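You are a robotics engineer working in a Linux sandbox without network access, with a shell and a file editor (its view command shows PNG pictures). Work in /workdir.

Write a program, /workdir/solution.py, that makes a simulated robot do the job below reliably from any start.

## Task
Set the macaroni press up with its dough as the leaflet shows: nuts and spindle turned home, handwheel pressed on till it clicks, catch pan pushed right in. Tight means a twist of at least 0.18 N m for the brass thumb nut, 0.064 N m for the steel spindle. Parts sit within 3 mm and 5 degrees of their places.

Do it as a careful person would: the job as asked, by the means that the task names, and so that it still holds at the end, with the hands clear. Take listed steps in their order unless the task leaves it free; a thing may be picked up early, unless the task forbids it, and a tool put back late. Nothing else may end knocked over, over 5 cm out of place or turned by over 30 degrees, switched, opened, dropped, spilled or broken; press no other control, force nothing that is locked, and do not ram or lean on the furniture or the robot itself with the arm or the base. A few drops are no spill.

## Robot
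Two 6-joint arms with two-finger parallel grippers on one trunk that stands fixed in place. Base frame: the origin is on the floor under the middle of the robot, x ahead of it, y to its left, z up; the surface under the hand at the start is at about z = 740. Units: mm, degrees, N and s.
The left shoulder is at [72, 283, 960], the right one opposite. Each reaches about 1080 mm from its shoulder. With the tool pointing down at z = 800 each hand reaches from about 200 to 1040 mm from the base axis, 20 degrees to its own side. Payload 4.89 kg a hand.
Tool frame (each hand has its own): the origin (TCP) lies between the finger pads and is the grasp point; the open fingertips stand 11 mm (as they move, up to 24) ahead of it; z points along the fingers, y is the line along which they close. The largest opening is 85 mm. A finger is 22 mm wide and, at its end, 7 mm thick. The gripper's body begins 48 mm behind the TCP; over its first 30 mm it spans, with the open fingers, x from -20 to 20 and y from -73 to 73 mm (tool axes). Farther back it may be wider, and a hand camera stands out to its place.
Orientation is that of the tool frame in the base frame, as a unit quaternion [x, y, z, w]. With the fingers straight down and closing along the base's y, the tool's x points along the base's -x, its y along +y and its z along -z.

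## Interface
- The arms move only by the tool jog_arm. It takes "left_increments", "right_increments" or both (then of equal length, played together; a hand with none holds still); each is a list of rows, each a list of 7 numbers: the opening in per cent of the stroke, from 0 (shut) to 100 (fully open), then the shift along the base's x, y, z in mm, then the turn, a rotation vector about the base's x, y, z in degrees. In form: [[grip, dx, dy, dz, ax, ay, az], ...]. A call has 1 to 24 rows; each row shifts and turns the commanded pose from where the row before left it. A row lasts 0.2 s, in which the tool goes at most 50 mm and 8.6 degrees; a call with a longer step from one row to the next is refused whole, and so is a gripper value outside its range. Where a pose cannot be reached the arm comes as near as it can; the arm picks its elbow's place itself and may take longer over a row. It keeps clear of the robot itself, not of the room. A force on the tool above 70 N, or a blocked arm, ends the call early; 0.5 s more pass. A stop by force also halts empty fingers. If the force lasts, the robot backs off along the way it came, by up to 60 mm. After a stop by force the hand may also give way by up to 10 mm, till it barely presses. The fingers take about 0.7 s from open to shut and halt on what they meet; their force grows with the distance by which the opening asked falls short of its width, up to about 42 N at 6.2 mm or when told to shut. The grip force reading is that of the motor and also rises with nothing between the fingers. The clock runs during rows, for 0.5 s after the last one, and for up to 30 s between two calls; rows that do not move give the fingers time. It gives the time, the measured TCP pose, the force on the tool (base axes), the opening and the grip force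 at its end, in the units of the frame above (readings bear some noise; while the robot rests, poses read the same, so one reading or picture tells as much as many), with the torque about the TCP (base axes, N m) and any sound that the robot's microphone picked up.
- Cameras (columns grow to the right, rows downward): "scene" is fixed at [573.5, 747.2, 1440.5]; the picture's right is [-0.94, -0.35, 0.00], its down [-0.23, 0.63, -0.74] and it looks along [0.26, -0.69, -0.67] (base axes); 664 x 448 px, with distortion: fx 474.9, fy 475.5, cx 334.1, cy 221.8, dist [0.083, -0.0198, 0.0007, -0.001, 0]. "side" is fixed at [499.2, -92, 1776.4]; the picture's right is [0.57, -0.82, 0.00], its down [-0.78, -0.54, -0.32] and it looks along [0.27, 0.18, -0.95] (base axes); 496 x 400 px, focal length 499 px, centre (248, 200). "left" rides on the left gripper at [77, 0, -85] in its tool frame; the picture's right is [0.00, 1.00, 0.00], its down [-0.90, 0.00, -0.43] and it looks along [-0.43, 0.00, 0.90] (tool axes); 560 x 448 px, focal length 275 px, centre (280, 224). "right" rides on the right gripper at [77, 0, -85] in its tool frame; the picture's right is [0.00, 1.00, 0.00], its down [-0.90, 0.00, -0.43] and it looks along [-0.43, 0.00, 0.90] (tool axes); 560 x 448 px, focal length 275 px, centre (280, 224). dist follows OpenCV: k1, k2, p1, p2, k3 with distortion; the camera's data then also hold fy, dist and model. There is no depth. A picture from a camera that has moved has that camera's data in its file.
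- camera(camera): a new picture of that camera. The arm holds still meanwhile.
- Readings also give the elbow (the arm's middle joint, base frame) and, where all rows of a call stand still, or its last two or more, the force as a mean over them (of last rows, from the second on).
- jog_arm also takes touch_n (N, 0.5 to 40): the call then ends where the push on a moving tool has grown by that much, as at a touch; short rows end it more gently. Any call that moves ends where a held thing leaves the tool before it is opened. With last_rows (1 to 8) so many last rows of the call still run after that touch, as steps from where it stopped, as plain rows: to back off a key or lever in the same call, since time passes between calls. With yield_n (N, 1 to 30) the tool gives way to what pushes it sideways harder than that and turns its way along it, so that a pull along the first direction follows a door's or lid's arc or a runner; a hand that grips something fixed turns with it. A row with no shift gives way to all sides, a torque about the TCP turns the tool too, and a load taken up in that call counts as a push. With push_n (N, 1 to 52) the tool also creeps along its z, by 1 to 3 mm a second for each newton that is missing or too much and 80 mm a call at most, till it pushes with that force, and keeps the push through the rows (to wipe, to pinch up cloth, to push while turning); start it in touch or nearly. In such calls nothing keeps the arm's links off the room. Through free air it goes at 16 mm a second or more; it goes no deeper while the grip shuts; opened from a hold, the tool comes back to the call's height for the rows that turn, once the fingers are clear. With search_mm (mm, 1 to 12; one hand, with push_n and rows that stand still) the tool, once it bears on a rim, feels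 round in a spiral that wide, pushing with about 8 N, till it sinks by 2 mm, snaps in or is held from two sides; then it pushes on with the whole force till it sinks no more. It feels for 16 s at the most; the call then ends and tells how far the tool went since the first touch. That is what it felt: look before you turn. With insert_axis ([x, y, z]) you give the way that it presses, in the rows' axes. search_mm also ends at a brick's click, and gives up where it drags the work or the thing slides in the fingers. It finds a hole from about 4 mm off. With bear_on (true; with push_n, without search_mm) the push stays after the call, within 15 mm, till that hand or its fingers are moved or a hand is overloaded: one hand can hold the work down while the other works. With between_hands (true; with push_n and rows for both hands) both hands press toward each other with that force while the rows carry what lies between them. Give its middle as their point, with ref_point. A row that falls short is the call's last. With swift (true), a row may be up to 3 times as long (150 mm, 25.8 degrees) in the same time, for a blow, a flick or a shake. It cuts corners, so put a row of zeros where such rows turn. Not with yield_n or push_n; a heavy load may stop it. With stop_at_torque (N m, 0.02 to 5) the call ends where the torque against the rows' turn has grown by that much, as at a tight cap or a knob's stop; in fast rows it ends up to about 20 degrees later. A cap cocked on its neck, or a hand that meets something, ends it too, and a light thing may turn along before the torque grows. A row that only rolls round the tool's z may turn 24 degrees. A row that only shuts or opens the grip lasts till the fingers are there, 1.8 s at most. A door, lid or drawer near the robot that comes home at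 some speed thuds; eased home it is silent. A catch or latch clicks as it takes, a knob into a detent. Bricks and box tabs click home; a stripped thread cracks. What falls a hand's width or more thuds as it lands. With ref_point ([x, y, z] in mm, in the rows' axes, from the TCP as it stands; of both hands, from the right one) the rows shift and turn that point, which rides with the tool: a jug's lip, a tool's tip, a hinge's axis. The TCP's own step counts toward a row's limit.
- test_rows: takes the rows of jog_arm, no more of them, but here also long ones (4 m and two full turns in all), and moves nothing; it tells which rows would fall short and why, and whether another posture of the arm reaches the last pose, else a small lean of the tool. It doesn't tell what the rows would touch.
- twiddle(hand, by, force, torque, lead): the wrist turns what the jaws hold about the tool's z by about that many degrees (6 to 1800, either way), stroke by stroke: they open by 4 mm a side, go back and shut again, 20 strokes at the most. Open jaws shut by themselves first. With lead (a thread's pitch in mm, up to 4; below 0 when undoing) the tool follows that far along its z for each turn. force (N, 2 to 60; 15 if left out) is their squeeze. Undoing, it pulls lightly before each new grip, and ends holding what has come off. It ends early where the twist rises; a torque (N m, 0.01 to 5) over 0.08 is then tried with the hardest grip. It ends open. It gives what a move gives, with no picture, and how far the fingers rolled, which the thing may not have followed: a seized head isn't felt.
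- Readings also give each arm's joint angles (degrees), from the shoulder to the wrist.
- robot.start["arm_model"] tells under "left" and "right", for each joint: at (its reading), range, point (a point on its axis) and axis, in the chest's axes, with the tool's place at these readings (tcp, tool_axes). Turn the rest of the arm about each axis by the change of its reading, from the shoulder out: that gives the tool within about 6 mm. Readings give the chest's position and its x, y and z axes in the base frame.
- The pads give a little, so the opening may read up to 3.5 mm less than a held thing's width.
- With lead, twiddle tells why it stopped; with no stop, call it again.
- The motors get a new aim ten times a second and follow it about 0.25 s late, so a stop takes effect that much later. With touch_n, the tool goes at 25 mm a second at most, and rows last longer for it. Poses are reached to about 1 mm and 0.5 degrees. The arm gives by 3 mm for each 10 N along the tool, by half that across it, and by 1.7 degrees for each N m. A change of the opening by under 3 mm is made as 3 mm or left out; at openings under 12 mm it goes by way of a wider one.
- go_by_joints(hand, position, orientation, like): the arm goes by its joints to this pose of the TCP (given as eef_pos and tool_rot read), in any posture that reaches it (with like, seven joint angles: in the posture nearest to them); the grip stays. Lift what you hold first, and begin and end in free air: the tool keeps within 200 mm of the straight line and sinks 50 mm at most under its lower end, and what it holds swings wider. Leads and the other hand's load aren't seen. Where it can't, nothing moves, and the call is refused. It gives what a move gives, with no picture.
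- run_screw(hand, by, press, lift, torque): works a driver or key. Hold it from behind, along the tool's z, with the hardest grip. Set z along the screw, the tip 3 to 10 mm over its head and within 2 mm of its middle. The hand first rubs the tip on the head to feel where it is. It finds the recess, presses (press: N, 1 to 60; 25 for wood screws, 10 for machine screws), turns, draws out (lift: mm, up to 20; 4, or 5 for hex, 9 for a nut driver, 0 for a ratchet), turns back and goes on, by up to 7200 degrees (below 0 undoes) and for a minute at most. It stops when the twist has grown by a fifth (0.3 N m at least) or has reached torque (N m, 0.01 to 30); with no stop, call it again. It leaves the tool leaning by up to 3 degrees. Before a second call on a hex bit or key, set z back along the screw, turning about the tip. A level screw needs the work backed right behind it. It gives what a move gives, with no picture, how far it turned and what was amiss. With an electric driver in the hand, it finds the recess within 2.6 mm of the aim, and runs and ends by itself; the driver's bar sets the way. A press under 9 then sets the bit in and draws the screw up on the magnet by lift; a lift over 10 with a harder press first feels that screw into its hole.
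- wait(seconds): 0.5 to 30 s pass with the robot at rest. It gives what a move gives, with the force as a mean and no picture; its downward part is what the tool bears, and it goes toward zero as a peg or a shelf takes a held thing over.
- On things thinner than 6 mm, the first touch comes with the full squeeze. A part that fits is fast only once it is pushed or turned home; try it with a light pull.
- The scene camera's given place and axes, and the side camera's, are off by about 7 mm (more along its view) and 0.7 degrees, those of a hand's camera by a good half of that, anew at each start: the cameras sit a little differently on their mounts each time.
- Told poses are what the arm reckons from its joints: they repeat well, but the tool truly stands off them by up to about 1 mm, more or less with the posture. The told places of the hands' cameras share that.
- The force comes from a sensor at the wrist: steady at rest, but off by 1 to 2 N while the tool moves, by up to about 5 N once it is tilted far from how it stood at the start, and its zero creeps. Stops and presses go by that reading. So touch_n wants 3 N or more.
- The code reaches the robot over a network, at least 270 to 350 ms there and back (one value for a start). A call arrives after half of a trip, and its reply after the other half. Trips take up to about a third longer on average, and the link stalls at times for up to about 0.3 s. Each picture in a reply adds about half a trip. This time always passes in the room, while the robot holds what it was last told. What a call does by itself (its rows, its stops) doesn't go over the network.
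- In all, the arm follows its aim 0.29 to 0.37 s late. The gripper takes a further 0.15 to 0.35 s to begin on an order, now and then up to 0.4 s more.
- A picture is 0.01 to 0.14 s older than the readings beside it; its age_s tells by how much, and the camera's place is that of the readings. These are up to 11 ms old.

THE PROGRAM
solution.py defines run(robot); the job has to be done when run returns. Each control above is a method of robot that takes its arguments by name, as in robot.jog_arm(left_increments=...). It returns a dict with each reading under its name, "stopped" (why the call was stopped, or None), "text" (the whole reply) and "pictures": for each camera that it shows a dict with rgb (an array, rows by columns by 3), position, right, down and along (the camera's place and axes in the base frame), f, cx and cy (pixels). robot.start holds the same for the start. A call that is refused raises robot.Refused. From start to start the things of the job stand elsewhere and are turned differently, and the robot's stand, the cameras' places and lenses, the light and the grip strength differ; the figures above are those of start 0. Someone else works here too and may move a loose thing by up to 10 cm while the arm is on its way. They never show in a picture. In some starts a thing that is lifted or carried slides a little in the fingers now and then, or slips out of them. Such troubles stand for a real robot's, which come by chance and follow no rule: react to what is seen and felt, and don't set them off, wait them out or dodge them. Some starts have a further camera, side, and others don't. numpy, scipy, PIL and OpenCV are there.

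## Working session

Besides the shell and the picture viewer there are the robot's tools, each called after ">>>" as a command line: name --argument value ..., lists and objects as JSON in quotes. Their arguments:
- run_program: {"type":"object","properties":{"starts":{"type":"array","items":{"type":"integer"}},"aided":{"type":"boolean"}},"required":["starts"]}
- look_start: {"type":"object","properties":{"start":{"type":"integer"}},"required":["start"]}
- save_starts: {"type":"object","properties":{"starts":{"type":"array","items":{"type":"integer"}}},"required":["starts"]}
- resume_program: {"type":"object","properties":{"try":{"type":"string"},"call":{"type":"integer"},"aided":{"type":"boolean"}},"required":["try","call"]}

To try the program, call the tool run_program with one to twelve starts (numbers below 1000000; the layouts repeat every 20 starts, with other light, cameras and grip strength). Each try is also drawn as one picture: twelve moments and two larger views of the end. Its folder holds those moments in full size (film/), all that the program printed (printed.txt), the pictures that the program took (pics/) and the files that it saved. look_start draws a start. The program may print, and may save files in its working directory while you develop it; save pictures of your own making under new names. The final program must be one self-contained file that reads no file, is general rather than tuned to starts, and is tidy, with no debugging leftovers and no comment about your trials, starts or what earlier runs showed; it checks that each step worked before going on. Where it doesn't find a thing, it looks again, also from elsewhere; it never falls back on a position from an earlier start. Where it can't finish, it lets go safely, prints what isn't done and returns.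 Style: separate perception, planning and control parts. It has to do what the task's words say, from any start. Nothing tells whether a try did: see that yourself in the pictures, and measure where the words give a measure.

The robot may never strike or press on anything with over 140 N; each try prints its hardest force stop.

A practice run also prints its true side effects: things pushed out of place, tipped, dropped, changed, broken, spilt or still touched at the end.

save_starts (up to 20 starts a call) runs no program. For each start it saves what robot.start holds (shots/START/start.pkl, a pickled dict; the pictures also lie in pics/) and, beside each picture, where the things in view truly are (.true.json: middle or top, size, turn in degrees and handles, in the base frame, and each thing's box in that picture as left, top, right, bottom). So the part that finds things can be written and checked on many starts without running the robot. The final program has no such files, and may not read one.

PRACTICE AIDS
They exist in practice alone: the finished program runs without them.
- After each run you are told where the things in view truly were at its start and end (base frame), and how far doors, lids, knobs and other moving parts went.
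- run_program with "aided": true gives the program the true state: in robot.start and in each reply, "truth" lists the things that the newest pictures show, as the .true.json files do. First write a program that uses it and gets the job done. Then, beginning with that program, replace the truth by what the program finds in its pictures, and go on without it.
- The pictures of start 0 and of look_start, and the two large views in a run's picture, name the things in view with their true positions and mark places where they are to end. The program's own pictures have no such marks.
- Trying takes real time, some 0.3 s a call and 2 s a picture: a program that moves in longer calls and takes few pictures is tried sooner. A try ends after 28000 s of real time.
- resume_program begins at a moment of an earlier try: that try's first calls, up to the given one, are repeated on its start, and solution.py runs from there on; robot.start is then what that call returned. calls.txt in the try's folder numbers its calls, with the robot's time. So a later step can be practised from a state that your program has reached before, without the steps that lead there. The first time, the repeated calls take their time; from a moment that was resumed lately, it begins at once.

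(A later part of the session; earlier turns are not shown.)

```bash
cd /workdir && cat src/d_control.py
```

```text
# ======================================================================================
# Control
# ======================================================================================

PINCH = 43.8  # the opening at which the fingers hold the dough with some 2 N, well under what dents it
SEATED = 4.5  # a part that a picture shows no higher than this over its seat has gone in
CENTRED = 2.0  # dough that a picture shows no farther than this from the axis is left as it is
CLOSE_VIEWS = (40, 865), (60, 900), (25, 935)  # yaw and height; each look that was in vain is followed by another
ATTEMPTS = 14


class Setback(Exception):
    """A step went wrong; another attempt may put it right."""


def steps_through(poses):
    return [np.r_[b.p - a.p, turn_between(a.R, b.R)] for a, b in pairwise(poses)]


def eased_steps(start, end, pace, roll=0.0):
    """Rows of a straight move that begins and ends at half its pace (mm a row)."""
    angle = abs(roll) + np.linalg.norm(turn_between(start.R, end.R @ turn(-UP * roll)))
    length = max(np.linalg.norm(end.p - start.p) / pace, angle / 8.3)
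    if length < 0.003:
        return []
    count = int(np.ceil(length))
    shares = np.r_[0, (np.arange(count) + 0.5) / count, 1] if length > 0.3 else [0, 1]
    return steps_through([between(start, end, roll, share) for share in shares])


def pause(rows):
    return [np.zeros(6)] * rows


class Arm:
    """The moves and readings of one arm."""

    def __init__(self, robot, side, scene):
        self.robot, self.side, self.scene = robot, side, scene
        self.outward = 1 if side == "left" else -1
        self.chain, self.camera = Chain(robot.start, side), Camera()
        self.opening, self.grasp, self.sounds = OPEN, None, ""
        self.offset = told_tool_pose(robot.start["pictures"][side]).p - robot.start[side + "_eef_pos"]
        self._take(robot.start)

    def _take(self, reply):
        self.reply = reply
        self.pose = Pose(self.read("eef_pos") + self.offset, Rotation.from_quat(self.read("tool_rot")).as_matrix())
        self.sounds += str(reply.get("heard") or "")

    def read(self, name):
        return np.array(self.reply[f"{self.side}_{name}"], float)

    @property
    def roll(self):
        return self.chain.sense * self.read("joint angles")[6]

    def look(self):
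        picture = self.robot.camera(camera=self.side)["pictures"][self.side]
        return View(picture, self.camera, self.read("gripper_width"))

    def jog(self, steps, **options):
        """Runs rows of shift and turn; tells why they were stopped, if they were."""
        for first in range(0, len(steps), 24):
            rows = [[100 * self.opening / OPEN, *map(float, step)] for step in steps[first:first + 24]]
            self._take(self.robot.jog_arm(**{self.side + "_increments": rows}, **options))
            if self.reply["stopped"]:
                return self.reply["stopped"]
        return None

    def move(self, steps):
        stopped = self.jog(steps)
        if stopped:
            raise Setback(stopped)

    def set_fingers(self, opening):
        self.opening = float(np.clip(opening, 0, OPEN))
        self.move(pause(1))

    def glide(self, pose, pace=20):
        self.move(eased_steps(self.pose, pose, pace) + pause(2))

    def travel(self, pose):
        """Goes up, across and down to a pose."""
        posture = self.chain.posture(pose)
        if posture is None:
            raise Setback("a pose is out of reach")
        roll = posture[0] - self.roll
        hand = self.grasp.load if self.grasp else hand_spheres(max(self.opening, self.read("gripper_width")))
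        rise, fall = plan_route(self.scene, self.chain, self.pose, pose, roll, hand)
        pace = 30 if self.grasp else 45
        self.move(eased_steps(self.pose, rise, pace) + eased_steps(rise, fall, pace, roll)
                  + eased_steps(fall, pose, 22) + pause(2))

    def creep(self, pose, pace=2.0, touch=5.0):
        """Goes toward a pose until something is touched; gives the way that is left."""
        start = self.pose
        angle = np.linalg.norm(turn_between(start.R, pose.R))
        count = int(max(np.linalg.norm(pose.p - start.p) / pace, angle / 2)) + 1
        if not self.jog(steps_through([between(start, pose, 0, i / count) for i in range(count + 1)]), touch_n=touch):
            self.jog(pause(2))
        return (pose.p - self.pose.p) @ unit(pose.p - start.p)

    def grip_force(self):
        """The middle one of three readings at rest."""
        forces = []
        for _ in range(3):
            self.jog(pause(1))
            forces.append(self.read("finger_force"))
        return np.median(forces)

    def loaded(self):
        """Whether anything is between the fingers, be they shut or only drawn up to the dough."""
        if self.opening:
            return self.read("finger_force") > 1 or self.grip_force() > 0.35
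        return self.read("gripper_width") > 5

    def holds(self, grip):
        return self.loaded() and (self.opening > 0 or abs(self.read("gripper_width") - grip.width) < 4.5)

    def park(self):
        self.opening = OPEN
        self.travel(Pose([430, self.outward * 420, 1040], pointing_down()))


class Screwing:
    """Turns a held nut or spindle home, stroke by stroke."""

    FIRST, LAST, UTMOST = -165.0, 135.0, 166.0  # the wrist's roll: a stroke's ends, and its limit in tightening

    def __init__(self, arm, seat):
        self.arm, self.thread, self.grip = arm, seat.thread, arm.grasp.grip
        self.home = arm.scene.stand(seat.pose.p)
        self.height = (arm.pose @ arm.grasp.hold.inverse()).p[2] - self.home[2]
        self.zero = 0.0

    @property
    def twist(self):
        return self.arm.read("moment")[2] - self.zero

    def _rows(self, angle, size, pitch):
        count = int(np.ceil(abs(angle) / size))
        return [np.r_[-UP * pitch * angle / count / 360, self.arm.pose.axis * angle / count]] * count if count else []

    def _turn(self, rows, **options):
        before = self.arm.roll
        stopped = self.arm.jog(rows, **options)
        self.height -= (self.arm.roll - before) / 360 * self.thread.pitch
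        if not self.arm.holds(self.grip):
            raise Setback("it left the fingers while it was turned")
        return stopped

    def catch(self):
        """The first stroke, about the thread's own axis and under a light push; the part has to sink with it."""
        arm, start, height = self.arm, self.arm.pose, self.height
        axis = (start @ arm.grasp.hold.inverse()).p
        angles = np.arange(0, self.LAST - arm.roll, 8)
        poses = [Pose(axis, turn(-UP * angle)) @ start.shifted(-axis) for angle in angles]
        self._turn(steps_through(poses) + pause(1), push_n=5, stop_at_torque=2 * self.thread.torque)
        if start.p[2] - arm.pose.p[2] < 0.7 * (height - self.height) - 0.8:
            raise Setback("the thread does not catch")

    def regrip(self):
        """Rolls back with open fingers and only then lines up, since until it moves the arm stays as it was pulled."""
        arm, grip = self.arm, self.grip
        back = (arm.roll - self.FIRST + 4) // grip.spins.step * grip.spins.step
        arm.set_fingers(grip.width + 14)
        arm.move(self._rows(-back, 23, 0) + pause(2))
        arm.glide(Pose(self.home + UP * (max(self.height, 0) + grip.level), pointing_down(arm.pose.yaw + 180)), 10)
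        self.zero = arm.read("moment")[2]
        arm.set_fingers(0)

    def stroke(self):
        """Turns on, briskly while home is still far; tells whether the twist has risen."""
        pitch, angle = self.thread.pitch, self.LAST - self.arm.roll
        brisk = np.clip((self.height - 1.2) / pitch * 360, 0, angle)
        rows = self._rows(brisk, 20, pitch) + self._rows(angle - brisk, 6, pitch)
        return self._turn(rows, stop_at_torque=self.thread.snug)

    def tighten(self):
        """Turns on in small steps until the twist that stays at rest is high enough."""
        for _ in range(24):
            if self.arm.roll > self.UTMOST:
                break
            self._turn(self._rows(self.thread.step, self.thread.step, self.thread.pitch) + pause(2))
            if self.twist >= self.thread.torque:
                return True
        return False

    def drive(self):
        for _ in range(int(max(self.height, 0) / self.thread.pitch * 1.2) + 6):
            self.regrip()
            if self.stroke() and self.tighten():
                if abs(self.height) > 3.5:
                    raise Setback("it is tight, but not at the end of its thread")
                return
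        raise Setback("it does not get tight")


class Job:
    def __init__(self, robot):
        self.robot, self.scene = robot, Scene()
        self.left, self.right = self.arms = [Arm(robot, side, self.scene) for side in ("left", "right")]
        self.busy = self.left  # the arm that is over the table
        self.fitters = {}  # for each seat whose part has been taken, the arm that puts it in
        self.survey_yaw = 0  # changes as long as a part stays lost, so that the table is seen from other sides

    def use(self, arm):
        if self.busy is not arm:
            self.busy.park()
        self.busy = arm
        return arm

    def view_from(self, arm, position, yaw=0.0, lean=0.0):
        if not arm.grasp:
            arm.opening = OPEN
        hand = arm.grasp.load if arm.grasp else hand_spheres(OPEN + 10)
        arm.travel(plan_look(self.scene, arm.chain, position, yaw, lean, hand))
        view = arm.look()
        if self.scene.leaflet:
            view.overlook(self.scene.leaflet(PRINT))
        return view

    # ---- finding things

    def stand_in(self, view):
        found = search([view], STAND, lattice(np.arange(400, 950, 6), np.arange(-350, 350, 6), [TABLE]))
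        return found[0].pose if found and found[0].score > 0.4 else None

    def find_stand(self, arm):
        for x, y in ((700, 0), (600, 120), (780, -120), (520, -120), (800, 150)):
            self.scene.stand = self.stand_in(self.view_from(arm, [x, y * arm.outward, 1045])) or self.scene.stand
            if self.scene.stand:
                return
        raise Setback("the stand is not to be seen")

    def calibrate(self, arm):
        views = []
        for yaw, lean, ahead, z in ((-60, 0, 30, 1000), (0, -12, 70, 1030), (60, 0, 30, 1000)):
            position = self.scene.stand.p * [1, 1, 0] + turn(UP * yaw * arm.outward) @ [ahead, 0, z]
            views.append(self.view_from(arm, position, yaw * arm.outward, lean))
        arm.camera.mount = NOMINAL_MOUNT
        self.scene.stand, support = calibrate(arm.camera, views, self.stand_in(views[1]) or self.scene.stand)
        if support < 0.5:
            self.scene.stand = None
            raise Setback("the stand does not look as it should")

    def follow_stand(self, views, *covers):
        """Brings the stand's pose up to date; the covers are placed shapes that may hide it besides its parts."""
        pose, support = track_stand(views, self.scene.stand, [*self.scene.press()[1:], *covers])
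        if support < 0.46:
            self.scene.stand = self.stand_in(views[-1]) or self.scene.stand
            raise Setback("the stand is not where it was")
        self.scene.stand = pose

    def survey(self, arm, parts, wide=False):
        """Looks over an arm's side of the table for parts."""
        scene = self.scene
        x, y = scene.stand.p[:2]
        spots = [(-50, 330, 1045), (110, 300, 1045), (30, 170, 1045)]
        spots += [(150, 90, 1000), (-110, 60, 1000), (-130, 280, 960), (60, 430, 960)] * wide
        views = [self.view_from(arm, [min(x + ahead, 850), y + aside * arm.outward, z], self.survey_yaw)
                 for ahead, aside, z in spots]
        scene.views = [view for view in scene.views if view.camera is not arm.camera] + views
        if arm is self.right and not scene.wall:
            scene.wall = find_wall(views, scene.stand)
        if not scene.leaflet:
            found = search(views, LEAFLET, lattice(np.arange(x + 90, 1100, 5), np.arange(-300, 400, 5), [TABLE]))
            scene.leaflet = found[0].pose if found and found[0].score > SEEN else None
        cells = scene.cells(np.arange(330, FARTHEST, 3), y + arm.outward * np.arange(-60 * wide, 560 + 80 * wide, 3))
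        for part in parts:
            earlier = [seen for seen in scene.loose if seen.part is part and (seen.middle[1] - y) * arm.outward > 0]
            missing = sum(seat.part is part for seat in self.undone())
            found = search(views, part, cells, [*part.rests, *part.fallen * wide], 30, earlier)
            found = sorted(map(scene.doubted, filter(scene.admits, found)), key=lambda seen: -seen.score)[:missing]
            if len(found) == missing:
                scene.forget(*(seen for seen in earlier if seen.score < SURE or found[-1].score > SURE))
            for seen in found:
                if all(other.part is part or seen.score > other.score for other in scene.loose if other.near(seen)):
                    scene.note(seen)

    def known(self, part):
        return best_of(seen for seen in self.scene.loose if seen.part is part)

    def fitter(self, seat):
        """The arm that puts a part in: that of the part's side, unless only the other reaches the seat."""
        seen = self.known(seat.part)
        arms = sorted(self.arms, key=lambda arm: arm.outward * (self.scene.stand.p[1] - seen.middle[1]))
        hover = self.scene.stand(seat.pose.p) + UP * (seat.rest + seat.hover + seat.part.grip.level + 6)
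        return next((arm for arm in arms if arm.chain.reaches(hover)), arms[0])

    def fetcher(self, seen, fitter):
        """The fitter if it reaches a part well, else the arm whose shoulder is nearer."""
        if fitter.chain.reaches(np.r_[seen.middle[:2], 900]):
            return fitter
        return min(self.arms, key=lambda arm: np.linalg.norm(arm.chain.points[0] - seen.middle))

    def locate(self, part):
        """A sighting of a part; where there is none, each side of the table is looked over again."""
        for arm in sorted(self.arms, key=lambda arm: arm is not self.busy):
            if not self.known(part) or self.known(part).score < SEEN:
                self.survey(self.use(arm), [part], wide=True)
        if not self.known(part):
            self.survey_yaw = wrap(self.survey_yaw + 80, 240)
            raise Setback("it is not to be seen")
        self.survey_yaw = 0
        return self.known(part)

    def views_round(self, arm, aim, yaw, back=0):
        """Two views of a place, with the tool turned to either side and drawn back toward its camera."""
        return [self.view_from(arm, aim - turn(UP * yaw)[:, 0] * back, yaw)
                for yaw in sorted((-yaw, yaw), key=lambda yaw: abs(yaw + arm.roll))]

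    def look_closely(self, arm, seen):
        """Two views from near by, four where there is doubt, and the sighting that they bear out."""
        scene, part = self.scene, seen.part
        for _ in range(3):
< truncated lines 320-395 >
...UP * 8), 3)
            if arm.creep(arm.pose.shifted(out), 3) > 4:
                raise Setback("it is caught under the deck")
        arm.glide(arm.pose.shifted(UP * (45 if part is SPINDLE else 25)), 10)
        if not arm.holds(grasp.grip):
            raise Setback("it slipped out")
        return by_handle if part is PAN else grasp.grip is part.grip and not grasp.lean and seen.pose.tilt < 8

    def grip(self, arm, grasp):
        if grasp.part is DOUGH:
            self.pinch(arm)
        else:
            arm.set_fingers(0)
        if not arm.holds(grasp.grip):
            raise Setback("the fingers missed it")
        arm.grasp = grasp

    def pinch(self, arm):
        """Draws the fingers up to the dough. Where it gives way too easily, it is later taken across that line."""
        arm.opening = PINCH - 1.5 * self.scene.dented(arm.pose)
        arm.jog(pause(1))
        if 0.35 < arm.grip_force() < 1.3:
            self.scene.dents.append(arm.pose.R[:, 1])
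            raise Setback("it gives way in the fingers")

    def check_hold(self, arm, view):
        grasp = arm.grasp
        squeeze = (arm.read("gripper_width") + 2.2) / 48 if grasp.part is DOUGH else 1
        pose, support = held_pose(view, grasp.part, grasp.grip, grasp.hold.inverse(), squeeze)
        if not arm.holds(grasp.grip):
            raise Setback("it slipped out")
        if support > 0.4:
            grasp.hold = pose.inverse()

    def check_hold_and_stand(self, arm):
        view = arm.look()
        self.check_hold(arm, view)
        self.follow_stand([view], (arm.grasp.part.shape, view.tool @ arm.grasp.hold.inverse()))

    def let_go(self, arm, width, rise=45):
        arm.grasp = None
        arm.set_fingers(width + 14)
        arm.glide(arm.pose.shifted(-arm.pose.axis * rise), 12)

    def put_down(self, arm, next_arm):
        """Sets the held part down on a free spot, as nearly upright as it can."""
        grasp, part = arm.grasp, arm.grasp.part
        in_holder = part is SPINDLE and not grasp.lays
        if in_holder:
            self.find_holder(arm)
        cost, spot = plan_put_down(self.scene, arm.chain, grasp, next_arm.chain)
        if cost > 12:
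            raise Setback("there is no room to put it down")
        above = spot.shifted(UP * (46 if in_holder else 30))
        arm.travel(above @ grasp.hold)
        self.check_hold(arm, arm.look())
        start, goal = above.shifted(-UP * 6) @ grasp.hold, spot.shifted(-UP * (1 if part is DOUGH else 3)) @ grasp.hold
        for by in plan_probes(goal):
            arm.glide(start.shifted(by), 10)
            if arm.creep(goal.shifted(by), 1.5 if in_holder else 2, 3) < 22 or not in_holder:
                break
        else:
            raise Setback("it does not go into its holder")
        self.scene.note(Sighting(part, spot, GUESSED))
        if part is DOUGH:
            self.scene.dents.clear()
        self.let_go(arm, grasp.grip.width + 6 if spot.tilt < 1 or grasp.lays else OPEN)

    def free_hand(self, in_place):
        """Puts down what is still held (in place, or if it is stuck: on what is under it), opens and rises."""
        arm = self.busy
        arm.jog(pause(2))
        if arm.grasp and arm.loaded():
            if not in_place and arm.creep(arm.pose.shifted(UP * min(40, HIGHEST - arm.pose.p[2])), 3) < 10:
                self.put_down(arm, arm)
                return
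            arm.creep(Pose([*arm.pose.p[:2], TABLE], arm.pose.R), 4, 3)
        if arm.grasp:
            self.scene.note(Sighting(arm.grasp.part, Pose([*arm.pose.p[:2], BOARD]), GUESSED))
        arm.grasp = None
        if arm.pose.p[2] < HIGHEST - 30:
            arm.set_fingers(max(arm.opening, arm.read("gripper_width") + 12))
            arm.creep(arm.pose.shifted(-arm.pose.axis * 30), 3, 6)

    # ---- putting the press together

    def bring(self, arm, seat):
        """Carries the held part to just over its seat and lines it up; gives where it is to be lowered to."""
        scene, grasp = self.scene, arm.grasp
        place = plan_seating(scene, arm.chain, grasp, seat)[1]
        if place is None:
            raise Setback("its place is out of reach")
        for height in sorted({max(seat.hover, OVER_POSTS - place.p[2]), seat.hover}, reverse=True):
            over = arm.chain.within_reach(scene.stand @ place.shifted(UP * height) @ grasp.hold)
            if np.linalg.norm((arm.pose.p - over.p)[:2]) < 60 and np.linalg.norm(turn_between(arm.pose.R, over.R)) < 20:
                arm.glide(over, 15)
            else:
                arm.travel(over)
            self.check_hold_and_stand(arm)
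        arm.glide(scene.stand @ place.shifted(UP * (seat.hover - 2)) @ grasp.hold, 10)
        return scene.stand @ place @ grasp.hold

    def lower(self, arm, seat, tool):
        """Lowers the held part until it bears, feeling round if it stands on a rim; tells whether it went in."""
        if seat.part is DOUGH:
            arm.creep(tool, touch=3)
        else:
            arm.creep(tool.shifted(-UP * (3 if seat.thread else 1)))
            if arm.pose.p[2] - tool.p[2] > seat.leeway:
                arm.jog(pause(3), push_n=10, search_mm=4, insert_axis=[0, 0, -1])
        if not arm.holds(arm.grasp.grip):
            raise Setback("it slipped out")
        return arm.pose.p[2] - tool.p[2] < seat.leeway

    def take_in_place(self, arm, seat, height):
        """Takes hold of a part that stands in line over its seat; gives where it is to be lowered to."""
        scene = self.scene
        grasp = next(grasps(Sighting(seat.part, scene.stand @ seat.pose, GUESSED), seat.part.grip, [0]))[1]
        place = plan_seating(scene, arm.chain, grasp, seat)[1]
        if place is None:
            raise Setback("its place is out of reach")
        tool = scene.stand @ place @ grasp.hold
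        arm.opening = grasp.opening
        arm.travel(tool.shifted(UP * (height - seat.rest + 25)))
        if arm.creep(tool.shifted(UP * (height - seat.rest))) > 3.5:
            raise Setback("the fingers met something")
        self.grip(arm, grasp)
        return tool

    def fasten(self, arm, seat, caught):
        """Screws or presses the lowered part home, if it is one that needs it, and lets go of it."""
        width = arm.grasp.grip.width
        if seat.thread:
            screwing = Screwing(arm, seat)
            if not caught:
                screwing.catch()
            arm.grasp = None
            screwing.drive()
        if seat.part is HANDWHEEL:
            for force in (18, 27, 36, 45):
                if "snap" not in arm.sounds:
                    arm.jog(pause(6), push_n=force)
            arm.jog(pause(6), push_n=2, yield_n=3)
            if "snap" not in arm.sounds:
                raise Setback("it does not click")
        self.let_go(arm, width, 25)

    def view_of(self, seat, yaw=None, ahead=0):
        """A picture from just over a seat, or from ahead of it; without a yaw, the tool stays turned as it is."""
        arm, home = self.use(self.fitters[seat]), self.scene.stand @ seat.pose
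        yaw = wrap(arm.pose.yaw + 180) if yaw is None else yaw
        view = self.view_from(arm, home.p + turn(UP * yaw) @ [ahead, 0, seat.part.height + 45], yaw)
        self.follow_stand([view], (seat.part.shape, home))
        return view

    def height_over(self, seat):
        """Looks, from up to three sides, how high a part stands over its seat; infinite if it is not there."""
        height = np.inf
        for yaw in (None, -35, 35):
            if height > SEATED:
                view = self.view_of(seat, yaw)
                height = min(height, height_over_seat(view, seat, self.scene.stand, self.scene.press()))
        return height

    def put_in(self, seat):
        """Puts a part in, going on from where an earlier attempt has left it."""
        height = self.height_over(seat) if seat in self.fitters else np.inf
        if height == np.inf:
            arm = self.fetch(seat)
            if not any(self.lower(arm, seat, self.bring(arm, seat)) for _ in range(3)):
                raise Setback("it does not go in")
            self.fasten(arm, seat, caught=False)
        elif height > SEATED or seat.fast:
            arm = self.fitters[seat]
            tool = self.take_in_place(arm, seat, height)
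            if height > seat.rest + seat.leeway and not self.lower(arm, seat, tool):
                raise Setback("it does not go in")
            self.fasten(arm, seat, caught=height < seat.rest - 2)
        if seat.fast:
            self.view_of(seat)  # the stand may have slid under the hand
        elif self.height_over(seat) > SEATED:
            self.scene.note(Sighting(seat.part, self.scene.stand @ seat.pose, GUESSED))
            raise Setback("it does not sit in its place")
        self.scene.settle(seat)

    def centre_dough(self):
        """Brings dough that has settled against the barrel's wall nearer to the axis, by the play of barrel and die."""
        arm = self.fitters[DOUGH_SEAT]
        for _ in range(3):
            view = self.view_of(DOUGH_SEAT, ahead=60)  # the camera looks straight down the bore
            offset = dough_offset(view, self.scene.stand @ DOUGH_SEAT.pose)
            if np.linalg.norm(offset) < CENTRED:
                break
            self.take_in_place(arm, BARREL_SEAT, 0)
            arm.grasp = None
            arm.creep(arm.pose.shifted(-3 * unit(offset)), 0.5, 12)
            self.let_go(arm, BARREL.grip.width, 25)

    def pan_pose(self):
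        """Looks where the pan lies between the rails, in the stand's frame; None if it does not."""
        scene, arm = self.scene, self.use(self.fitters[PAN_HOME])
        inward = scene.stand.R[:, 1]
        yaw = np.degrees(np.arctan2(inward[1], inward[0]))
        views = [self.view_from(arm, scene.stand.p - inward * 60 + UP * 260, wrap(yaw + side)) for side in (-30, 30)]
        self.follow_stand(views)
        pose = pan_between_rails(views, scene.stand, scene.press())
        if pose:
            scene.loose = [seen for seen in scene.loose if seen.part is not PAN]
        return pose

    def lay_pan(self):
        """Leads the pan's nose under the deck and sets it between the rails, unless it is there; gives its pose."""
        laid = self.pan_pose() if PAN_HOME in self.fitters else None
        if laid:
            return laid
        scene, arm = self.scene, self.fetch(PAN_HOME)
        grasp = arm.grasp
        entry = plan_pan_entry(scene, arm.chain, grasp)[1]
        if entry is None:
            raise Setback("its place is out of reach")
        arm.travel(arm.chain.within_reach(scene.stand @ entry.shifted(UP * (PAN_HOVER + 40)) @ grasp.hold))
        self.check_hold_and_stand(arm)
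        stations = entry.shifted(UP * PAN_HOVER), entry, PAN_LAID.shifted(UP * PAN_LIFT)
        way = [scene.stand @ pose @ grasp.hold for pose in stations]
        arm.glide(way[0], 10)
        for last, pose in pairwise(way):
            if arm.creep(pose, 3, 4) > 4:
                arm.creep(last, 3)
                raise Setback("it meets the press")
        for aside in (0, 2, -2, 0):  # where it bears early, it is on a rail
            over, down = (scene.stand @ PAN_LAID.shifted([aside, 0, z]) @ grasp.hold for z in (PAN_LIFT, -2))
            arm.creep(over)
            if arm.creep(down, 1.5, 4) < 5.3:
                break
        arm.grasp = None
        arm.set_fingers(grasp.opening)
        arm.glide(arm.pose.shifted(UP * 40), 10)
        laid = self.pan_pose()
        if not laid:
            scene.note(Sighting(PAN, scene.stand @ PAN_LAID, GUESSED))
            raise Setback("it does not lie between the rails")
        return laid

    def push_pan(self):
        scene = self.scene
        way = 10 - self.lay_pan().p[1]
        plans = [(*plan_pan_push(scene, arm.chain, way), arm) for arm in self.arms]
        cost, home, arm = min(plans, key=lambda plan: plan[0] + 0.1 * (plan[2] is not self.busy))
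        if cost > 12:
            raise Setback("there is no room to push it")
        inward = scene.stand.R[:, 1]
        self.fitters[PAN_HOME] = self.use(arm)
        arm.set_fingers(0)
        arm.travel(home.shifted(UP * 35 - inward * way))
        if arm.creep(home.shifted(-inward * way), 3) > 3:
            raise Setback("the fingers met something")
        left = arm.creep(home.shifted(inward * 10), 2, 6)
        if left > 12.5:
            left = arm.creep(home.shifted(inward * 10), 1, 12)
        arm.glide(arm.pose.shifted(-inward * 15), 8)
        arm.glide(arm.pose.shifted(UP * 50), 12)
        pose = self.pan_pose()
        if not (-2.3 < pose.p[1] < 3.5 if pose else 1.5 < left < 12.5):  # seen to be in, or hidden and felt at its stop
            raise Setback("it is not right in")
        scene.settle(PAN_HOME)

    # ---- the whole job

    def get_to_know(self, arm, parts):
        self.use(arm)
        if not self.scene.stand:
            self.find_stand(arm)
        self.calibrate(arm)
        self.survey(arm, parts)

    def tried(self, name, step, *arguments):
        """Tells whether a step went through; prints the trouble if it did not."""
        try:
            step(*arguments)
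        except (Setback, self.robot.Refused) as trouble:
            print(f"{name}: {trouble}")
            return False
        return True

    def attempt(self, name, step, *arguments):
        """Repeats a step until it goes through, each time with an empty hand and now and then a fresh look round."""
        for count in range(1, ATTEMPTS + 1):
            if self.tried(name, step, *arguments):
                print(f"{name}: done")
                return
            if not any(self.tried(name, self.free_hand, in_place) for in_place in (False, False, True)):
                break
            if count % 2 == 0 and self.scene.stand:
                self.tried(name, self.survey, self.busy, list(dict.fromkeys(seat.part for seat in self.undone())))
        raise Setback(f"{name}: given up")

    def undone(self):
        return [seat for seat in [*SEATS, PAN_HOME] if seat not in self.scene.seated]

    def assemble(self):
        self.attempt("right side", self.get_to_know, self.right, [BRIDGE, NUT, SPINDLE, HANDWHEEL])
        self.attempt("left side", self.get_to_know, self.left, [DIE, BARREL, DOUGH, PLUNGER, PAN])
        self.attempt("pan found", self.locate, PAN)
        pan_turn = plan_pan_turn(self.scene, self.fitter(PAN_HOME).chain, self.known(PAN))
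        for count, seat in enumerate(SEATS):
            if count == pan_turn:
                self.attempt("pan laid ready", self.lay_pan)
            self.attempt(seat.part.name, self.put_in, seat)
            if seat is DOUGH_SEAT:
                self.attempt("dough centred", self.centre_dough)
        self.attempt("pan", self.push_pan)


def run(robot):
    job = Job(robot)
    if not job.tried("press", job.assemble):
        print("Not in place:", ", ".join(seat.part.name for seat in job.undone()))
    job.tried("hands clear", job.busy.park)
```

```bash
cd /workdir && sed -n 315,400p src/d_control.py; cat z_debug.py; cat build.sh; cat ed.py; cat x_wall.py
```

```text
    def look_closely(self, arm, seen):
        """Two views from near by, four where there is doubt, and the sighting that they bear out."""
        scene, part = self.scene, seen.part
        for _ in range(3):
            yaw, height = CLOSE_VIEWS[scene.vain_looks(seen) % len(CLOSE_VIEWS)]
            aim = np.r_[seen.pose([0, -20 * (part is PAN), part.height / 2])[:2], height + max(part.height, 55) / 2]
            views = self.views_round(arm, aim, yaw)
            scene.forget(seen)
            areas = [scene.cells_round(aim, reach) for reach in (70 if part in (PAN, SPINDLE) else 40, 150)]
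            found = recognise(views, part, areas, scene.admits, seen)
            if not found or (found.near(seen, 30) and (found.score < SURE or found.pose.tilt > 2)):
                scene.note(found or seen)
                views += self.views_round(arm, aim, yaw + 90, 40)
                scene.forget(found or seen)
                found = recognise(views, part, areas, scene.admits, found or seen)
            if found:
                scene.note(found)
                if found.near(seen, 30):
                    return views, found
            scene.mirages.append(seen)
            if not found:
                break
            seen = found
        raise Setback("it is not where it was")

    def find_holder(self, arm):
        """Looks, past the held spindle, for the block in which it stands."""
        scene = self.scene
        middle = (scene.holder or arm.pose).p
        for reach, aside in ((50, 55), (250, -80)):
            views = self.views_round(arm, [middle[0], middle[1] + aside, 900 + reach / 3], 40)
            found = recognise(views, HOLDER, [scene.cells_round(middle, reach)], scene.admits)
            if found and found.pose.tilt < 15:
                scene.holder = found.pose
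                return
        raise Setback("its holder is not to be seen")

    # ---- taking and putting down

    def fetch(self, seat):
        """Gets a part into the hand that is to put it in, by way of the table if need be; gives that arm."""
        for _ in range(7):
            seen = self.locate(seat.part)
            fitter = self.fitter(seat)
            arm = self.use(self.fetcher(seen, fitter))
            if self.take(arm, seen) and arm is fitter:
                self.fitters[seat], arm.sounds = arm, ""
                return arm
            self.put_down(arm, fitter)
        raise Setback("it cannot be stood upright")

    def take(self, arm, seen):
        """Picks a part up; tells whether it is held fit for putting in."""
        scene, part = self.scene, seen.part
        views, seen = self.look_closely(arm, seen)
        cost, grasp = plan_pan_grasp(scene, arm.chain, seen) if part is PAN and seen.pose.tilt < 45 else (np.inf, None)
        by_handle = cost < 12 and scene.visit_cost(arm.chain, grasp.tool, grasp.hand, seen) < 2
        if not by_handle:
            cost, grasp = plan_grasp(scene, arm.chain, seen)
        if cost > 12:
            raise Setback("there is no room to take it")
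        scene.misses.append(grasp.tool)
        arm.opening = grasp.opening
        arm.travel(grasp.tool.shifted(-grasp.tool.axis * STANDOFF))
        views.append(arm.look())
        if fit(views[-1:], part.shape, seen.pose, six(1.5, 2), (4, 3, 2, 1.5))[1] < 0.35:
            raise Setback("it was moved")
        closer = refine(views, part, seen.pose, six([1, 1, 0.3], 0.1), (3, 2, 1.5))
        grasp.tool = grasp.tool.shifted(closer.middle - seen.middle)
        if arm.creep(grasp.tool.shifted(grasp.tool.axis * grasp.grip.feel), 4) > 3.5 + grasp.grip.feel:
            raise Setback("the fingers met something")
        grasp.hold = grasp.hold @ Pose(grasp.tool.inverse()(arm.pose.p) * [1, 0, 1])
        self.grip(arm, grasp)
        scene.forget(seen)
        scene.misses.clear()
        if seen.in_holder:
            scene.holder = Pose(seen.pose.p)
        out = scene.way_out(seen)
        if out.any():
            arm.creep(arm.pose.shifted(UP * 8), 3)
            if arm.creep(arm.pose.shifted(out), 3) > 4:
                raise Setback("it is caught under the deck")
        arm.glide(arm.pose.shifted(UP * (45 if part is SPINDLE else 25)), 10)
        if not arm.holds(grasp.grip):
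            raise Setback("it slipped out")


# ---------------------------------------------------------------- development only
import pickle as _pk, traceback as _tb, time as _time
np.set_printoptions(precision=2,suppress=True,linewidth=200)
_LOG=open('log.txt','w'); _PICS=[]; _T=[0.0]; _TRUTH={}
def _log(*a): print(f'{_T[0]:6.1f}',*a,file=_LOG,flush=True)
def _ps(p): return 'None' if p is None else f'{p.p.round(1)} y{p.yaw:.0f} t{p.tilt:.1f}'
def _wrap(owner,name,after):
    f=owner[name] if isinstance(owner,dict) else getattr(owner,name)
    def g(*a,**k):
        r=f(*a,**k); after(r,*a,**k); return r
    if isinstance(owner,dict): owner[name]=g
    else: setattr(owner,name,g)
def _truth(reply):
    for t in reply.get('truth') or []:
        if 'nut' in t['name']: _TRUTH.setdefault('nut',{})[t['centre'][2]>900,round(t['centre'][0]/40),round(t['centre'][1]/40)]=t
        else: _TRUTH[t['name'].split()[-1]]=t
    _TRUTH['last']=reply.get('truth')
def _tr(name): return [(*map(int,t['centre']),int(t.get('yaw')),int(t.get('tilt'))) for t in _TRUTH.get('last') or [] if t['name'].endswith(name)]
def _jog(r,arm,steps,**o):
    _T[0]=arm.reply.get('time_s',_T[0]); _truth(arm.reply)
    _log(f'  jog {arm.side[0]} n{len(steps)} {o or ""} p{arm.pose.p.round(1)} roll{arm.roll:.0f} w{arm.read("gripper_width")}/{arm.opening:.0f} ff{arm.read("finger_force")} F{arm.read("contact_force")} Mz{arm.read("moment")[2]}',(r or '')[:130],arm.reply.get('heard') or '')
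_wrap(Arm,'jog',_jog)
def _look(arm):
    r=arm.robot.camera(camera=arm.side); pic=r['pictures'][arm.side]; _truth(r)
    v=View(pic,arm.camera,arm.read('gripper_width')); v.index=len(_PICS); g=arm.grasp
    _PICS.append(dict(pic,rgb=cv2.imencode('.png',pic['rgb'])[1],side=arm.side,w=float(arm.read('gripper_width')),mount=(arm.camera.mount.p,arm.camera.mount.R),truth=r.get('truth'),
        stand=arm.scene.stand and (arm.scene.stand.p,arm.scene.stand.R),seated=len(arm.scene.seated),held=g and (g.part.name,g.hold.p,g.hold.R)))
    _log(f' look #{v.index} {arm.side[0]}',(v.tool.p-arm.pose.p).round(1)); return v
Arm.look=_look
G=globals()
_wrap(G,'search',lambda r,views,part,*a,**k:len(views) not in (2,4) and _log(' search',part.name,[v.index for v in views],[f'{s.score:.2f} {_ps(s.pose)}' for s in r[:3]]))
_wrap(G,'recognise',lambda r,views,part,*c:_log(' recognise',part.name,[v.index for v in views],r and f'{r.score:.2f} ev{evidence(views,r):.0f} t{r.pose.tilt:.0f} {r.middle.round(1)}',_tr(part.name)))
_wrap(G,'calibrate',lambda r,cam,*a:_log(' calibrate',_ps(r[0]),f'{r[1]:.2f}',gap(NOMINAL_MOUNT,cam.mount)*[1,1,1,57,57,57]))
_wrap(G,'held_pose',lambda r,v,part,gr,e,sq:_log(' held',part.name,f'{r[1]:.2f}',gap(e,r[0])*[1,1,1,57,57,57],'at',(v.tool@r[0])([0,0,part.height/2]).round(1),f't{(v.tool@r[0]).tilt:.0f}',_tr(part.name)))
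for _n in ('plan_grasp','plan_pan_grasp'):
    _wrap(G,_n,lambda r,*a:_log(' grasp',f'{r[0]:.2f}',r[1] and f'grip {r[1].grip.middle} lean {r[1].lean} spare {r[1].spare} {_ps(r[1].tool)}'))
for _n in ('plan_seating','plan_put_down','plan_pan_push'):
    _wrap(G,_n,lambda r,*a,_n=_n:_log(' '+_n,f'{r[0]:.2f}',_ps(r[1])))
_wrap(G,'plan_pan_turn',lambda r,*a:_log(' pan turn',r))
_wrap(G,'find_wall',lambda r,*a:_log(' wall',_ps(r)))
_wrap(G,'height_over_seat',lambda r,v,seat,*a:_log(' seat check',seat.part.name,r,_tr(seat.part.name)))
_wrap(G,'dough_offset',lambda r,v,h:_log(' dough offset',r[:2].round(1),'|%.1f|'%np.linalg.norm(r),'barrel',(fit([v],BARREL.shape,h.shifted(-UP*12),six([1.5,1.5,.3],.05),(4,3,2,1.5,1.5))[0].p-h.p)[:2].round(1),_tr('dough'),_tr('barrel'),_tr('stand')))
_wrap(G,'on_press',lambda r,v,part,*a:_log(' on press',part.name,r and f'{r.score:.2f} {_ps(r.pose)}'))
_wrap(G,'track_stand',lambda r,v,e,c:_log(' stand',_ps(r[0]),'moved %.1f'%np.linalg.norm((r[0].p-e.p)[:2]),_tr('stand'),'%.2f'%r[1]))
_wrap(Job,'pan_pose',lambda r,j:_log(' pan on stand',_ps(r),_tr('pan')))
_wrap(Job,'lower',lambda r,j,a,seat,tool:_log(' lowered',seat.part.name,(a.pose.p-tool.p).round(1),_tr(seat.part.name)))
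_wrap(Screwing,'_turn',lambda r,s,*a,**k:_log(f' screw height {s.height:.1f} twist {s.arm.read("moment")[2]-s.zero:.2f}',_tr('nut' if s.thread.pitch<2 else 'spindle')))
_print=print
def print(*a,**k):
    if 'file' not in k:
        _log('==',*a)
        if str(a[0]).endswith('done'): return
    _print(*a,**k)
_run=run
def run(robot):
    try: _run(robot)
    except Exception: _log(_tb.format_exc()); _print(_tb.format_exc()[-600:])
    finally: _log('END'); _pk.dump(_PICS,open('pics.pkl','wb'))
#!/bin/bash
cd /workdir; cat src/[a-z]_*.py > solution.py
[ "$1" = final ] || cat z_debug.py >> solution.py
[ -n "$2" ] && cat $2 >> solution.py
python -m py_compile solution.py && echo built $(wc -l < solution.py)
def edit(p,pairs):
    s=open(p).read()
    for a,b in pairs:
        assert s.count(a)==1,(p,s.count(a),a[:70])
        s=s.replace(a,b)
    open(p,'w').write(s)
def between(p,start,end,new):
    s=open(p).read(); a=s.index(start); b=s.index(end,a) if end else len(s)
    open(p,'w').write(s[:a]+new+s[b:])
A,B,C,D='src/a_geometry.py','src/b_perception.py','src/c_planning.py','src/d_control.py'

def _assemble(self):
    self.attempt("right side", self.get_to_know, self.right, [BRIDGE, NUT, SPINDLE, HANDWHEEL])
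    self.attempt("left side", self.get_to_know, self.left, [DIE, BARREL, DOUGH, PLUNGER, PAN])
    sc=self.scene
    rng=np.random.default_rng(int(abs(sc.stand.p[0])*1000))
    by={s.part.name:s for s in [*SEATS,PAN_HOME]}
    for name in _PLAN:
        seat=by[name]
        for cycle in range(_CYCLES+1):
            if _T[0]>_LIMIT: return
            t0=_T[0]
            if not self.tried('TEST',self.attempt,name,self.fetch,seat):
                _print('RESULT',name,cycle,'FAILED',_tr(name)); _log('RESULT',name,cycle,'FAILED'); self.tried('x',self.free_hand,True); break
            arm=self.busy; arm.look()
            _log('RESULT',name,cycle,f'{_T[0]-t0:.0f}s',_tr(name))
            if cycle: _print('RESULT',name,cycle,f'{_T[0]-t0:.0f}s')
            if cycle==_CYCLES:
                self.tried('x',self.free_hand,False); break
            at=sc.stand.p[1]-rng.uniform(170,380) if arm is self.right else sc.stand.p[1]+rng.uniform(450,520)
            goal=Pose([sc.wall.p[0]-rng.uniform(42,70),at,795+25*(name in('spindle','barrel'))],pointing_down(0,rng.uniform(35,48)))
            goal=arm.chain.within_reach(goal)
            def go():
                arm.travel(goal.shifted(-goal.axis*70)); arm.creep(goal,4)
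            self.tried('drop',go)
            arm.opening=arm.read('gripper_width')+8; arm.jog(pause(1)); arm.look()
            _log('DROP',name,_ps(arm.pose),_tr(name),sc.wall.p[0])
            self.free_hand(False); sc.loose=[s for s in sc.loose if s.score<GUESSED]
            if name=='nut': sc.loose=[s for s in sc.loose if s.part is not NUT]; sc.note(Sighting(NUT,Pose([*arm.pose.p[:2],BOARD]),GUESSED))
Job.assemble=_assemble
_CYCLES,_LIMIT=2,1700; ATTEMPTS=6
_PLAN=['handwheel','nut','plunger']
```

```bash
cd /workdir && sed -n 1,260p src/a_geometry.py
```

```text
"""Sets up the macaroni press as its leaflet shows.

The file has four parts: geometry (shapes of the things and of the hand), perception (model edges
fitted to the hand cameras' pictures), planning (choice of grasps that touch nothing else) and
control (arm moves and the steps of the job). Units: mm, degrees, N; poses are in the base frame.
"""
from copy import copy
from dataclasses import dataclass, field
from functools import cache, cached_property
from itertools import groupby, pairwise, product

import cv2
import numpy as np
from scipy.spatial.transform import Rotation

# ======================================================================================
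# Geometry
# ======================================================================================

TABLE, BOARD = 740.0, 749.0
LEVELS = np.array([TABLE, BOARD, 753.4, 806.2, 922.0])  # where a part may lie: also on the apron, deck or bridge
UP = np.array([0.0, 0.0, 1.0])
OPEN = 85.0  # the widest opening of the fingers


def unit(v):
    v = np.asarray(v, float)
    return v / np.maximum(np.linalg.norm(v, axis=-1, keepdims=True), 1e-9)


def turn(vector):
    """Rotation matrix of a rotation vector in degrees."""
    return cv2.Rodrigues(np.radians(np.asarray(vector, float)))[0]


def turn_between(start, end):
    """Rotation vector, in degrees, that takes one orientation into another."""
    return Rotation.from_matrix(end @ start.T).as_rotvec(degrees=True)


def wrap(angle, period=360.0):
    return (angle + period / 2) % period - period / 2


def pointing_down(yaw=0.0, lean=0.0):
    """Tool orientation. At yaw 0 the camera is on the robot's side; lean > 0 swings the body over it."""
    return turn(UP * yaw) @ turn([0, -lean, 0]) @ np.diag([-1.0, 1.0, -1.0])


@dataclass
class Pose:
    p: np.ndarray
    R: np.ndarray = field(default_factory=lambda: np.eye(3))

    def __post_init__(self):
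        self.p = np.array(self.p, float)

    def __call__(self, points):
        return np.asarray(points, float) @ self.R.T + self.p

    def __matmul__(self, other):
        return Pose(self(other.p), self.R @ other.R)

    def inverse(self):
        return Pose(-self.R.T @ self.p, self.R.T)

    def shifted(self, by):
        return Pose(self.p + by, self.R)

    @property
    def axis(self):
        return self.R[:, 2]

    @property
    def yaw(self):
        return np.degrees(np.arctan2(self.R[1, 0], self.R[0, 0]))

    @property
    def tilt(self):
        return np.degrees(np.arccos(np.clip(self.R[2, 2], -1, 1)))


class Shape:
    """A body of boxes and round pieces along its z axis, with the edges that show in pictures."""

    def __init__(self, spacing=3.0):
        self.spacing = spacing
        self.boxes, self.rounds, self.outlines = [], [], []
        self.points, self.tangents = np.zeros((0, 3)), np.zeros((0, 3))

    def _add(self, points, tangents):
        self.points = np.vstack([self.points, points])
        self.tangents = np.vstack([self.tangents, np.broadcast_to(tangents, points.shape)])
        return self

    def _stations(self, length):
        count = max(2, int(length / self.spacing))
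        return ((np.arange(count) + 0.5) / count)[:, None]

    def line(self, start, end):
        start, end = np.array(start, float), np.array(end, float)
        return self._add(start + self._stations(np.linalg.norm(end - start)) * (end - start), unit(end - start))

    def polygon(self, corners, z):
        for start, end in zip(corners, np.roll(corners, -1, axis=0)):
            self.line([*start, z], [*end, z])
        return self

    def rectangle(self, x, y, z):
        return self.polygon([(x[0], y[0]), (x[1], y[0]), (x[1], y[1]), (x[0], y[1])], z)

    def circle(self, radius, z, at=(0, 0)):
        angle = 2 * np.pi * self._stations(max(2 * np.pi * radius, 12 * self.spacing))[:, 0]
        cos, sin, zero = np.cos(angle), np.sin(angle), 0 * angle
        return self._add(np.c_[at[0] + radius * cos, at[1] + radius * sin, zero + z], np.c_[-sin, cos, zero])

    def box(self, x, y, z):
        self.boxes.append(np.array([x, y, z], float).T)
        return self

    def round(self, radius, z, at=(0, 0), top_radius=None, rims=(1,), outline=True):
        radii = (radius, radius if top_radius is None else top_radius)
        self.rounds.append((np.array(at, float), radii, z))
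        if outline:
            self.outlines.append(self.rounds[-1])
        for end in rims:
            self.circle(radii[end], z[end], at)
        return self

    def core(self, radius, z):
        """A round piece that shows no edges: what stands out beyond rounded rims."""
        return self.round(radius, z, rims=(), outline=False)

    def lowest(self, R):
        """Height of the body's lowest point over its origin, in an orientation."""
        down = R[2]
        boxes = [np.minimum(low * down, high * down).sum() for low, high in self.boxes]
        rounds = [np.r_[at, h] @ down - r * np.hypot(*down[:2])
                  for at, radii, z in self.rounds for r, h in zip(radii, z)]
        return min(boxes + rounds)

    def distances(self, points):
        """Distances of points from each piece of the body, a row for a piece; below zero inside it."""
        beyond = [np.abs(points - (low + high) / 2) - (high - low) / 2 for low, high in self.boxes]
        beyond += [np.c_[np.linalg.norm(points[:, :2] - at, axis=1) - max(radii),
                         np.abs(points[:, 2] - np.mean(z)) - (z[1] - z[0]) / 2] for at, radii, z in self.rounds]
        return np.array([np.linalg.norm(np.maximum(by, 0), axis=1) + np.minimum(by.max(1), 0) for by in beyond])

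    def hides(self, points, eye, margin=-0.3):
        """Which points the body hides from the eye (all in the body's frame)."""
        ray = eye - points
        ray = np.where(np.abs(ray) < 1e-9, 1e-9, ray)
        hidden = np.zeros(len(points), bool)
        for low, high in self.boxes:
            a, b = (low - margin - points) / ray, (high + margin - points) / ray
            hidden |= np.maximum(np.minimum(a, b).max(1), 0) < np.minimum(np.maximum(a, b).min(1), 1)
        for at, radii, z in self.rounds:
            a, b = (z[0] - margin - points[:, 2]) / ray[:, 2], (z[1] + margin - points[:, 2]) / ray[:, 2]
            enter, leave = np.maximum(np.minimum(a, b), 0), np.minimum(np.maximum(a, b), 1)
            offset, flat = points[:, :2] - at, ray[:, :2]
            nearest = np.clip(-(offset * flat).sum(1) / (flat * flat).sum(1), enter, leave)
            radius = np.interp(points[:, 2] + nearest * ray[:, 2], z, radii)
            hidden |= (enter < leave) & (np.linalg.norm(offset + nearest[:, None] * flat, axis=1) < radius + margin)
        return hidden

    def edges(self, eye):
        """Points and directions of the edges that show from the eye (in the body's frame)."""
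        points, tangents = [self.points], [self.tangents]
        for at, radii, z in self.outlines:
            way = eye[:2] - at
            reach = radii[0] + (radii[1] - radii[0]) * (eye[2] - z[0]) / (z[1] - z[0])
            if np.linalg.norm(way) < abs(reach) + 1:
                continue
            for spread in np.arccos(reach / np.linalg.norm(way)) * np.array([-1, 1]):
                angle = np.arctan2(way[1], way[0]) + spread
                low, high = (np.r_[at + r * np.array([np.cos(angle), np.sin(angle)]), h] for r, h in zip(radii, z))
                points.append(low + self._stations(z[1] - z[0]) * (high - low))
                tangents.append(np.broadcast_to(unit(high - low), points[-1].shape))
        points, tangents = np.vstack(points), np.vstack(tangents)
        seen = ~self.hides(points, eye)
        return points[seen], tangents[seen]


def finger_reach(width):
    """How far the fingertips stand ahead of the TCP at an opening."""
    return np.sqrt(57.09 ** 2 - (width / 2 - 5) ** 2) - 32.54


def finger_hulls(width):
    """Corner sets, in the tool frame, of convex pieces that cover the fingers and their linkage."""
    tip, y = finger_reach(width), width / 2
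    pieces = [(11.5, [(y, tip), (y + 8, tip), (y + 15, tip - 38), (y, tip - 38)]),
              (14.5, [(y - 2, tip - 37), (y + 15, tip - 37), (y + 21, tip - 56), (y - 2, tip - 50)]),
              (20.0, [(y - 2, tip - 38), (y + 12, tip - 44), (19, -90), (6, -80)]),
              (14.0, [(y + 8, tip - 44), (y + 21, tip - 52), (0.13 * width + 62, -72), (0.13 * width + 62, -95),
                      (30, -100)])]
    return [np.array([(x * half, side * across, z) for x in (-1, 1) for across, z in corners])
            for half, corners in pieces for side in (-1, 1)]


def hand_spheres(width):
    """Rows of x, y, z and radius, in the tool frame, of balls that cover the hand."""
    tip, y, knuckle = finger_reach(width), width / 2, 0.13 * width + 48
    finger = [(x, y + 4, tip - back, 4.2) for x in (-7, 0, 7) for back in (4, 12)]
    for x in (-1, 1):
        finger += [(5 * x, y + 6, tip - 22, 6), (4 * x, y + 7.5, tip - 33, 8), (2 * x, y + 9, tip - 47, 13),
                   (6 * x, (y + 7 + knuckle) / 2, -58, 14), (6 * x, knuckle, -72, 14), (6 * x, knuckle, -88, 14)]
    finger += [(0, 20, -68, 20), (0, 18, -100, 36)]
    body = [(0, 0, -115, 40), (0, 0, -140, 42), (0, 0, -170, 48)]
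    fittings = [(80, 0, -100, 22), (55, 0, -112, 18), (-43, 0, -102, 20)]
    return np.vstack([finger, np.multiply(finger, [1, -1, 1, 1]), body, fittings])


def pad_edges():
    """Edges of the fully open finger pads, in the tool frame."""
    shape = Shape(2.5)
    for y in (-1, 1):
        shape.line((11, y * 44.3, -25), (11, y * 44.3, 5)).line((11, y * 49.5, -25), (11, y * 49.5, -3))
        shape.line((11, y * 44.8, -27), (11, y * 49, -27)).line((-6, y * 42.8, 10.4), (6, y * 42.8, 10.4))
        shape.line((-10.85, y * 42.8, -25), (-10.85, y * 42.8, 5))
    return shape


POST = 64.0  # from the press's axis
DECK = (-82, 82), (-40.1, 40.1), (56, 66.2)  # the plate that bears the die, in the stand's frame


def stand_shape():
    """Origin on the table under the press's axis, x along the posts, the apron toward -y."""
    shape = Shape(4)
    for x, y, z in (((-94.4, 94.4), (-99.4, 59.5), (0, 13.4)), DECK):
        shape.box(x, y, z).rectangle(x, y, z[1])
    shape.circle(39.8, 70).circle(27.4, 70).circle(20.4, 66.3)
    for side in (-1, 1):
        shape.box(sorted((side * 50, side * 76)), (-36, 36), (14, 56))
        shape.round(7.8, (66, 168), at=(side * POST, 0)).round(3.95, (168, 194.6), at=(side * POST, 0))
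    return shape


def dough_shape():
    """A slug that bulges a little in its middle."""
    shape = Shape(2).round(23.1, (2, 27.5), top_radius=24, rims=(0,))
    return shape.round(24, (27.5, 52.6), top_radius=23.1).core(17, (0, 55))


def bridge_shape():
    x, y = (-79.9, 79.9), (-14.8, 14.8)
    shape = Shape(3).box(x, y, (0, 14)).rectangle(x, y, 14.2).rectangle(x, y, 0.5).circle(6.2, 14)
    return shape.circle(4.2, 14, (POST, 0)).circle(4.2, 14, (-POST, 0))


def nut_shape():
    shape = Shape(1.5).round(13.6, (6, 16), rims=(0, 1)).round(8, (0, 6), rims=(0,))
    return shape.circle(3.8, 16).circle(3.8, 0)


def spindle_shape():
    corners = [turn(UP * angle)[:2, 1] * 12 for angle in range(0, 360, 60)]
    shape = Shape(1.5).core(10.5, (61.3, 75.8)).polygon(corners, 75.8).polygon(corners, 61.3)
    for corner in corners:
```

```bash
cd /workdir && grep -n "def levelled" -A8 src/b_perception.py; grep -n "SIDE_WALL\|BACK_WALL" src/a_geometry.py; ls runs | tail -12; ./lg.sh 041_start343 0 10000 | grep -n "==" | head -40; ls shots | head -50 | tr '\n' ' '
```

```text
348:def levelled(R):
349-    """The nearest orientation with the axis straight up or down."""
350-    axis = R[:, 2] * np.sign(R[2, 2])
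351-    return turn(unit(np.cross(axis, UP)) * np.degrees(np.arccos(min(axis[2], 1)))) @ R
352-
353-
354-def best_of(sightings):
355-    return max(sightings, key=lambda seen: seen.score, default=None)
356-
351:SIDE_WALL = Shape().box((0, 1500), (-900, -635), (0, 2000))  # from the stand's y
352:BACK_WALL = Shape(8).box((0, 500), (-900, 900), (0, 1000)).line((0, -520, 0), (0, -140, 0))  # with the edge at its foot
040_start313
040_start317
041_start340
041_start341
041_start342
041_start343
041_start344
041_start345
041_start346
041_start347
041_start348
041_start349
25: 33.7 == right side: done
46: 68.8 == left side: done
47: 68.8 == pan found: done
108: 179.5 == die: done
141: 225.4 == barrel: done
167: 265.4 == dough: it slipped out
232: 384.1 == dough: it is not where it was
290: 449.9 == dough: it is not to be seen
333: 509.4 == dough: the fingers met something
373: 573.2 == dough: the fingers met something
400: 606.1 == dough: the fingers met something
440: 673.5 == dough: the fingers met something
467: 706.5 == dough: the fingers met something
507: 769.4 == dough: the fingers met something
534: 803.0 == dough: the fingers met something
606: 904.7 == dough: it is not where it was
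662: 970.6 == dough: it is not where it was
720:1034.2 == dough: it is not to be seen
780:1110.0 == dough: it is not where it was
795:1117.3 == press: dough: given up
796:1117.3 == Not in place: dough, plunger, bridge, nut, nut, spindle, handwheel, pan
0 1 10 11 12 13 14 15 16 17 18 19 2 3 4 5 6 7 8 9 
```

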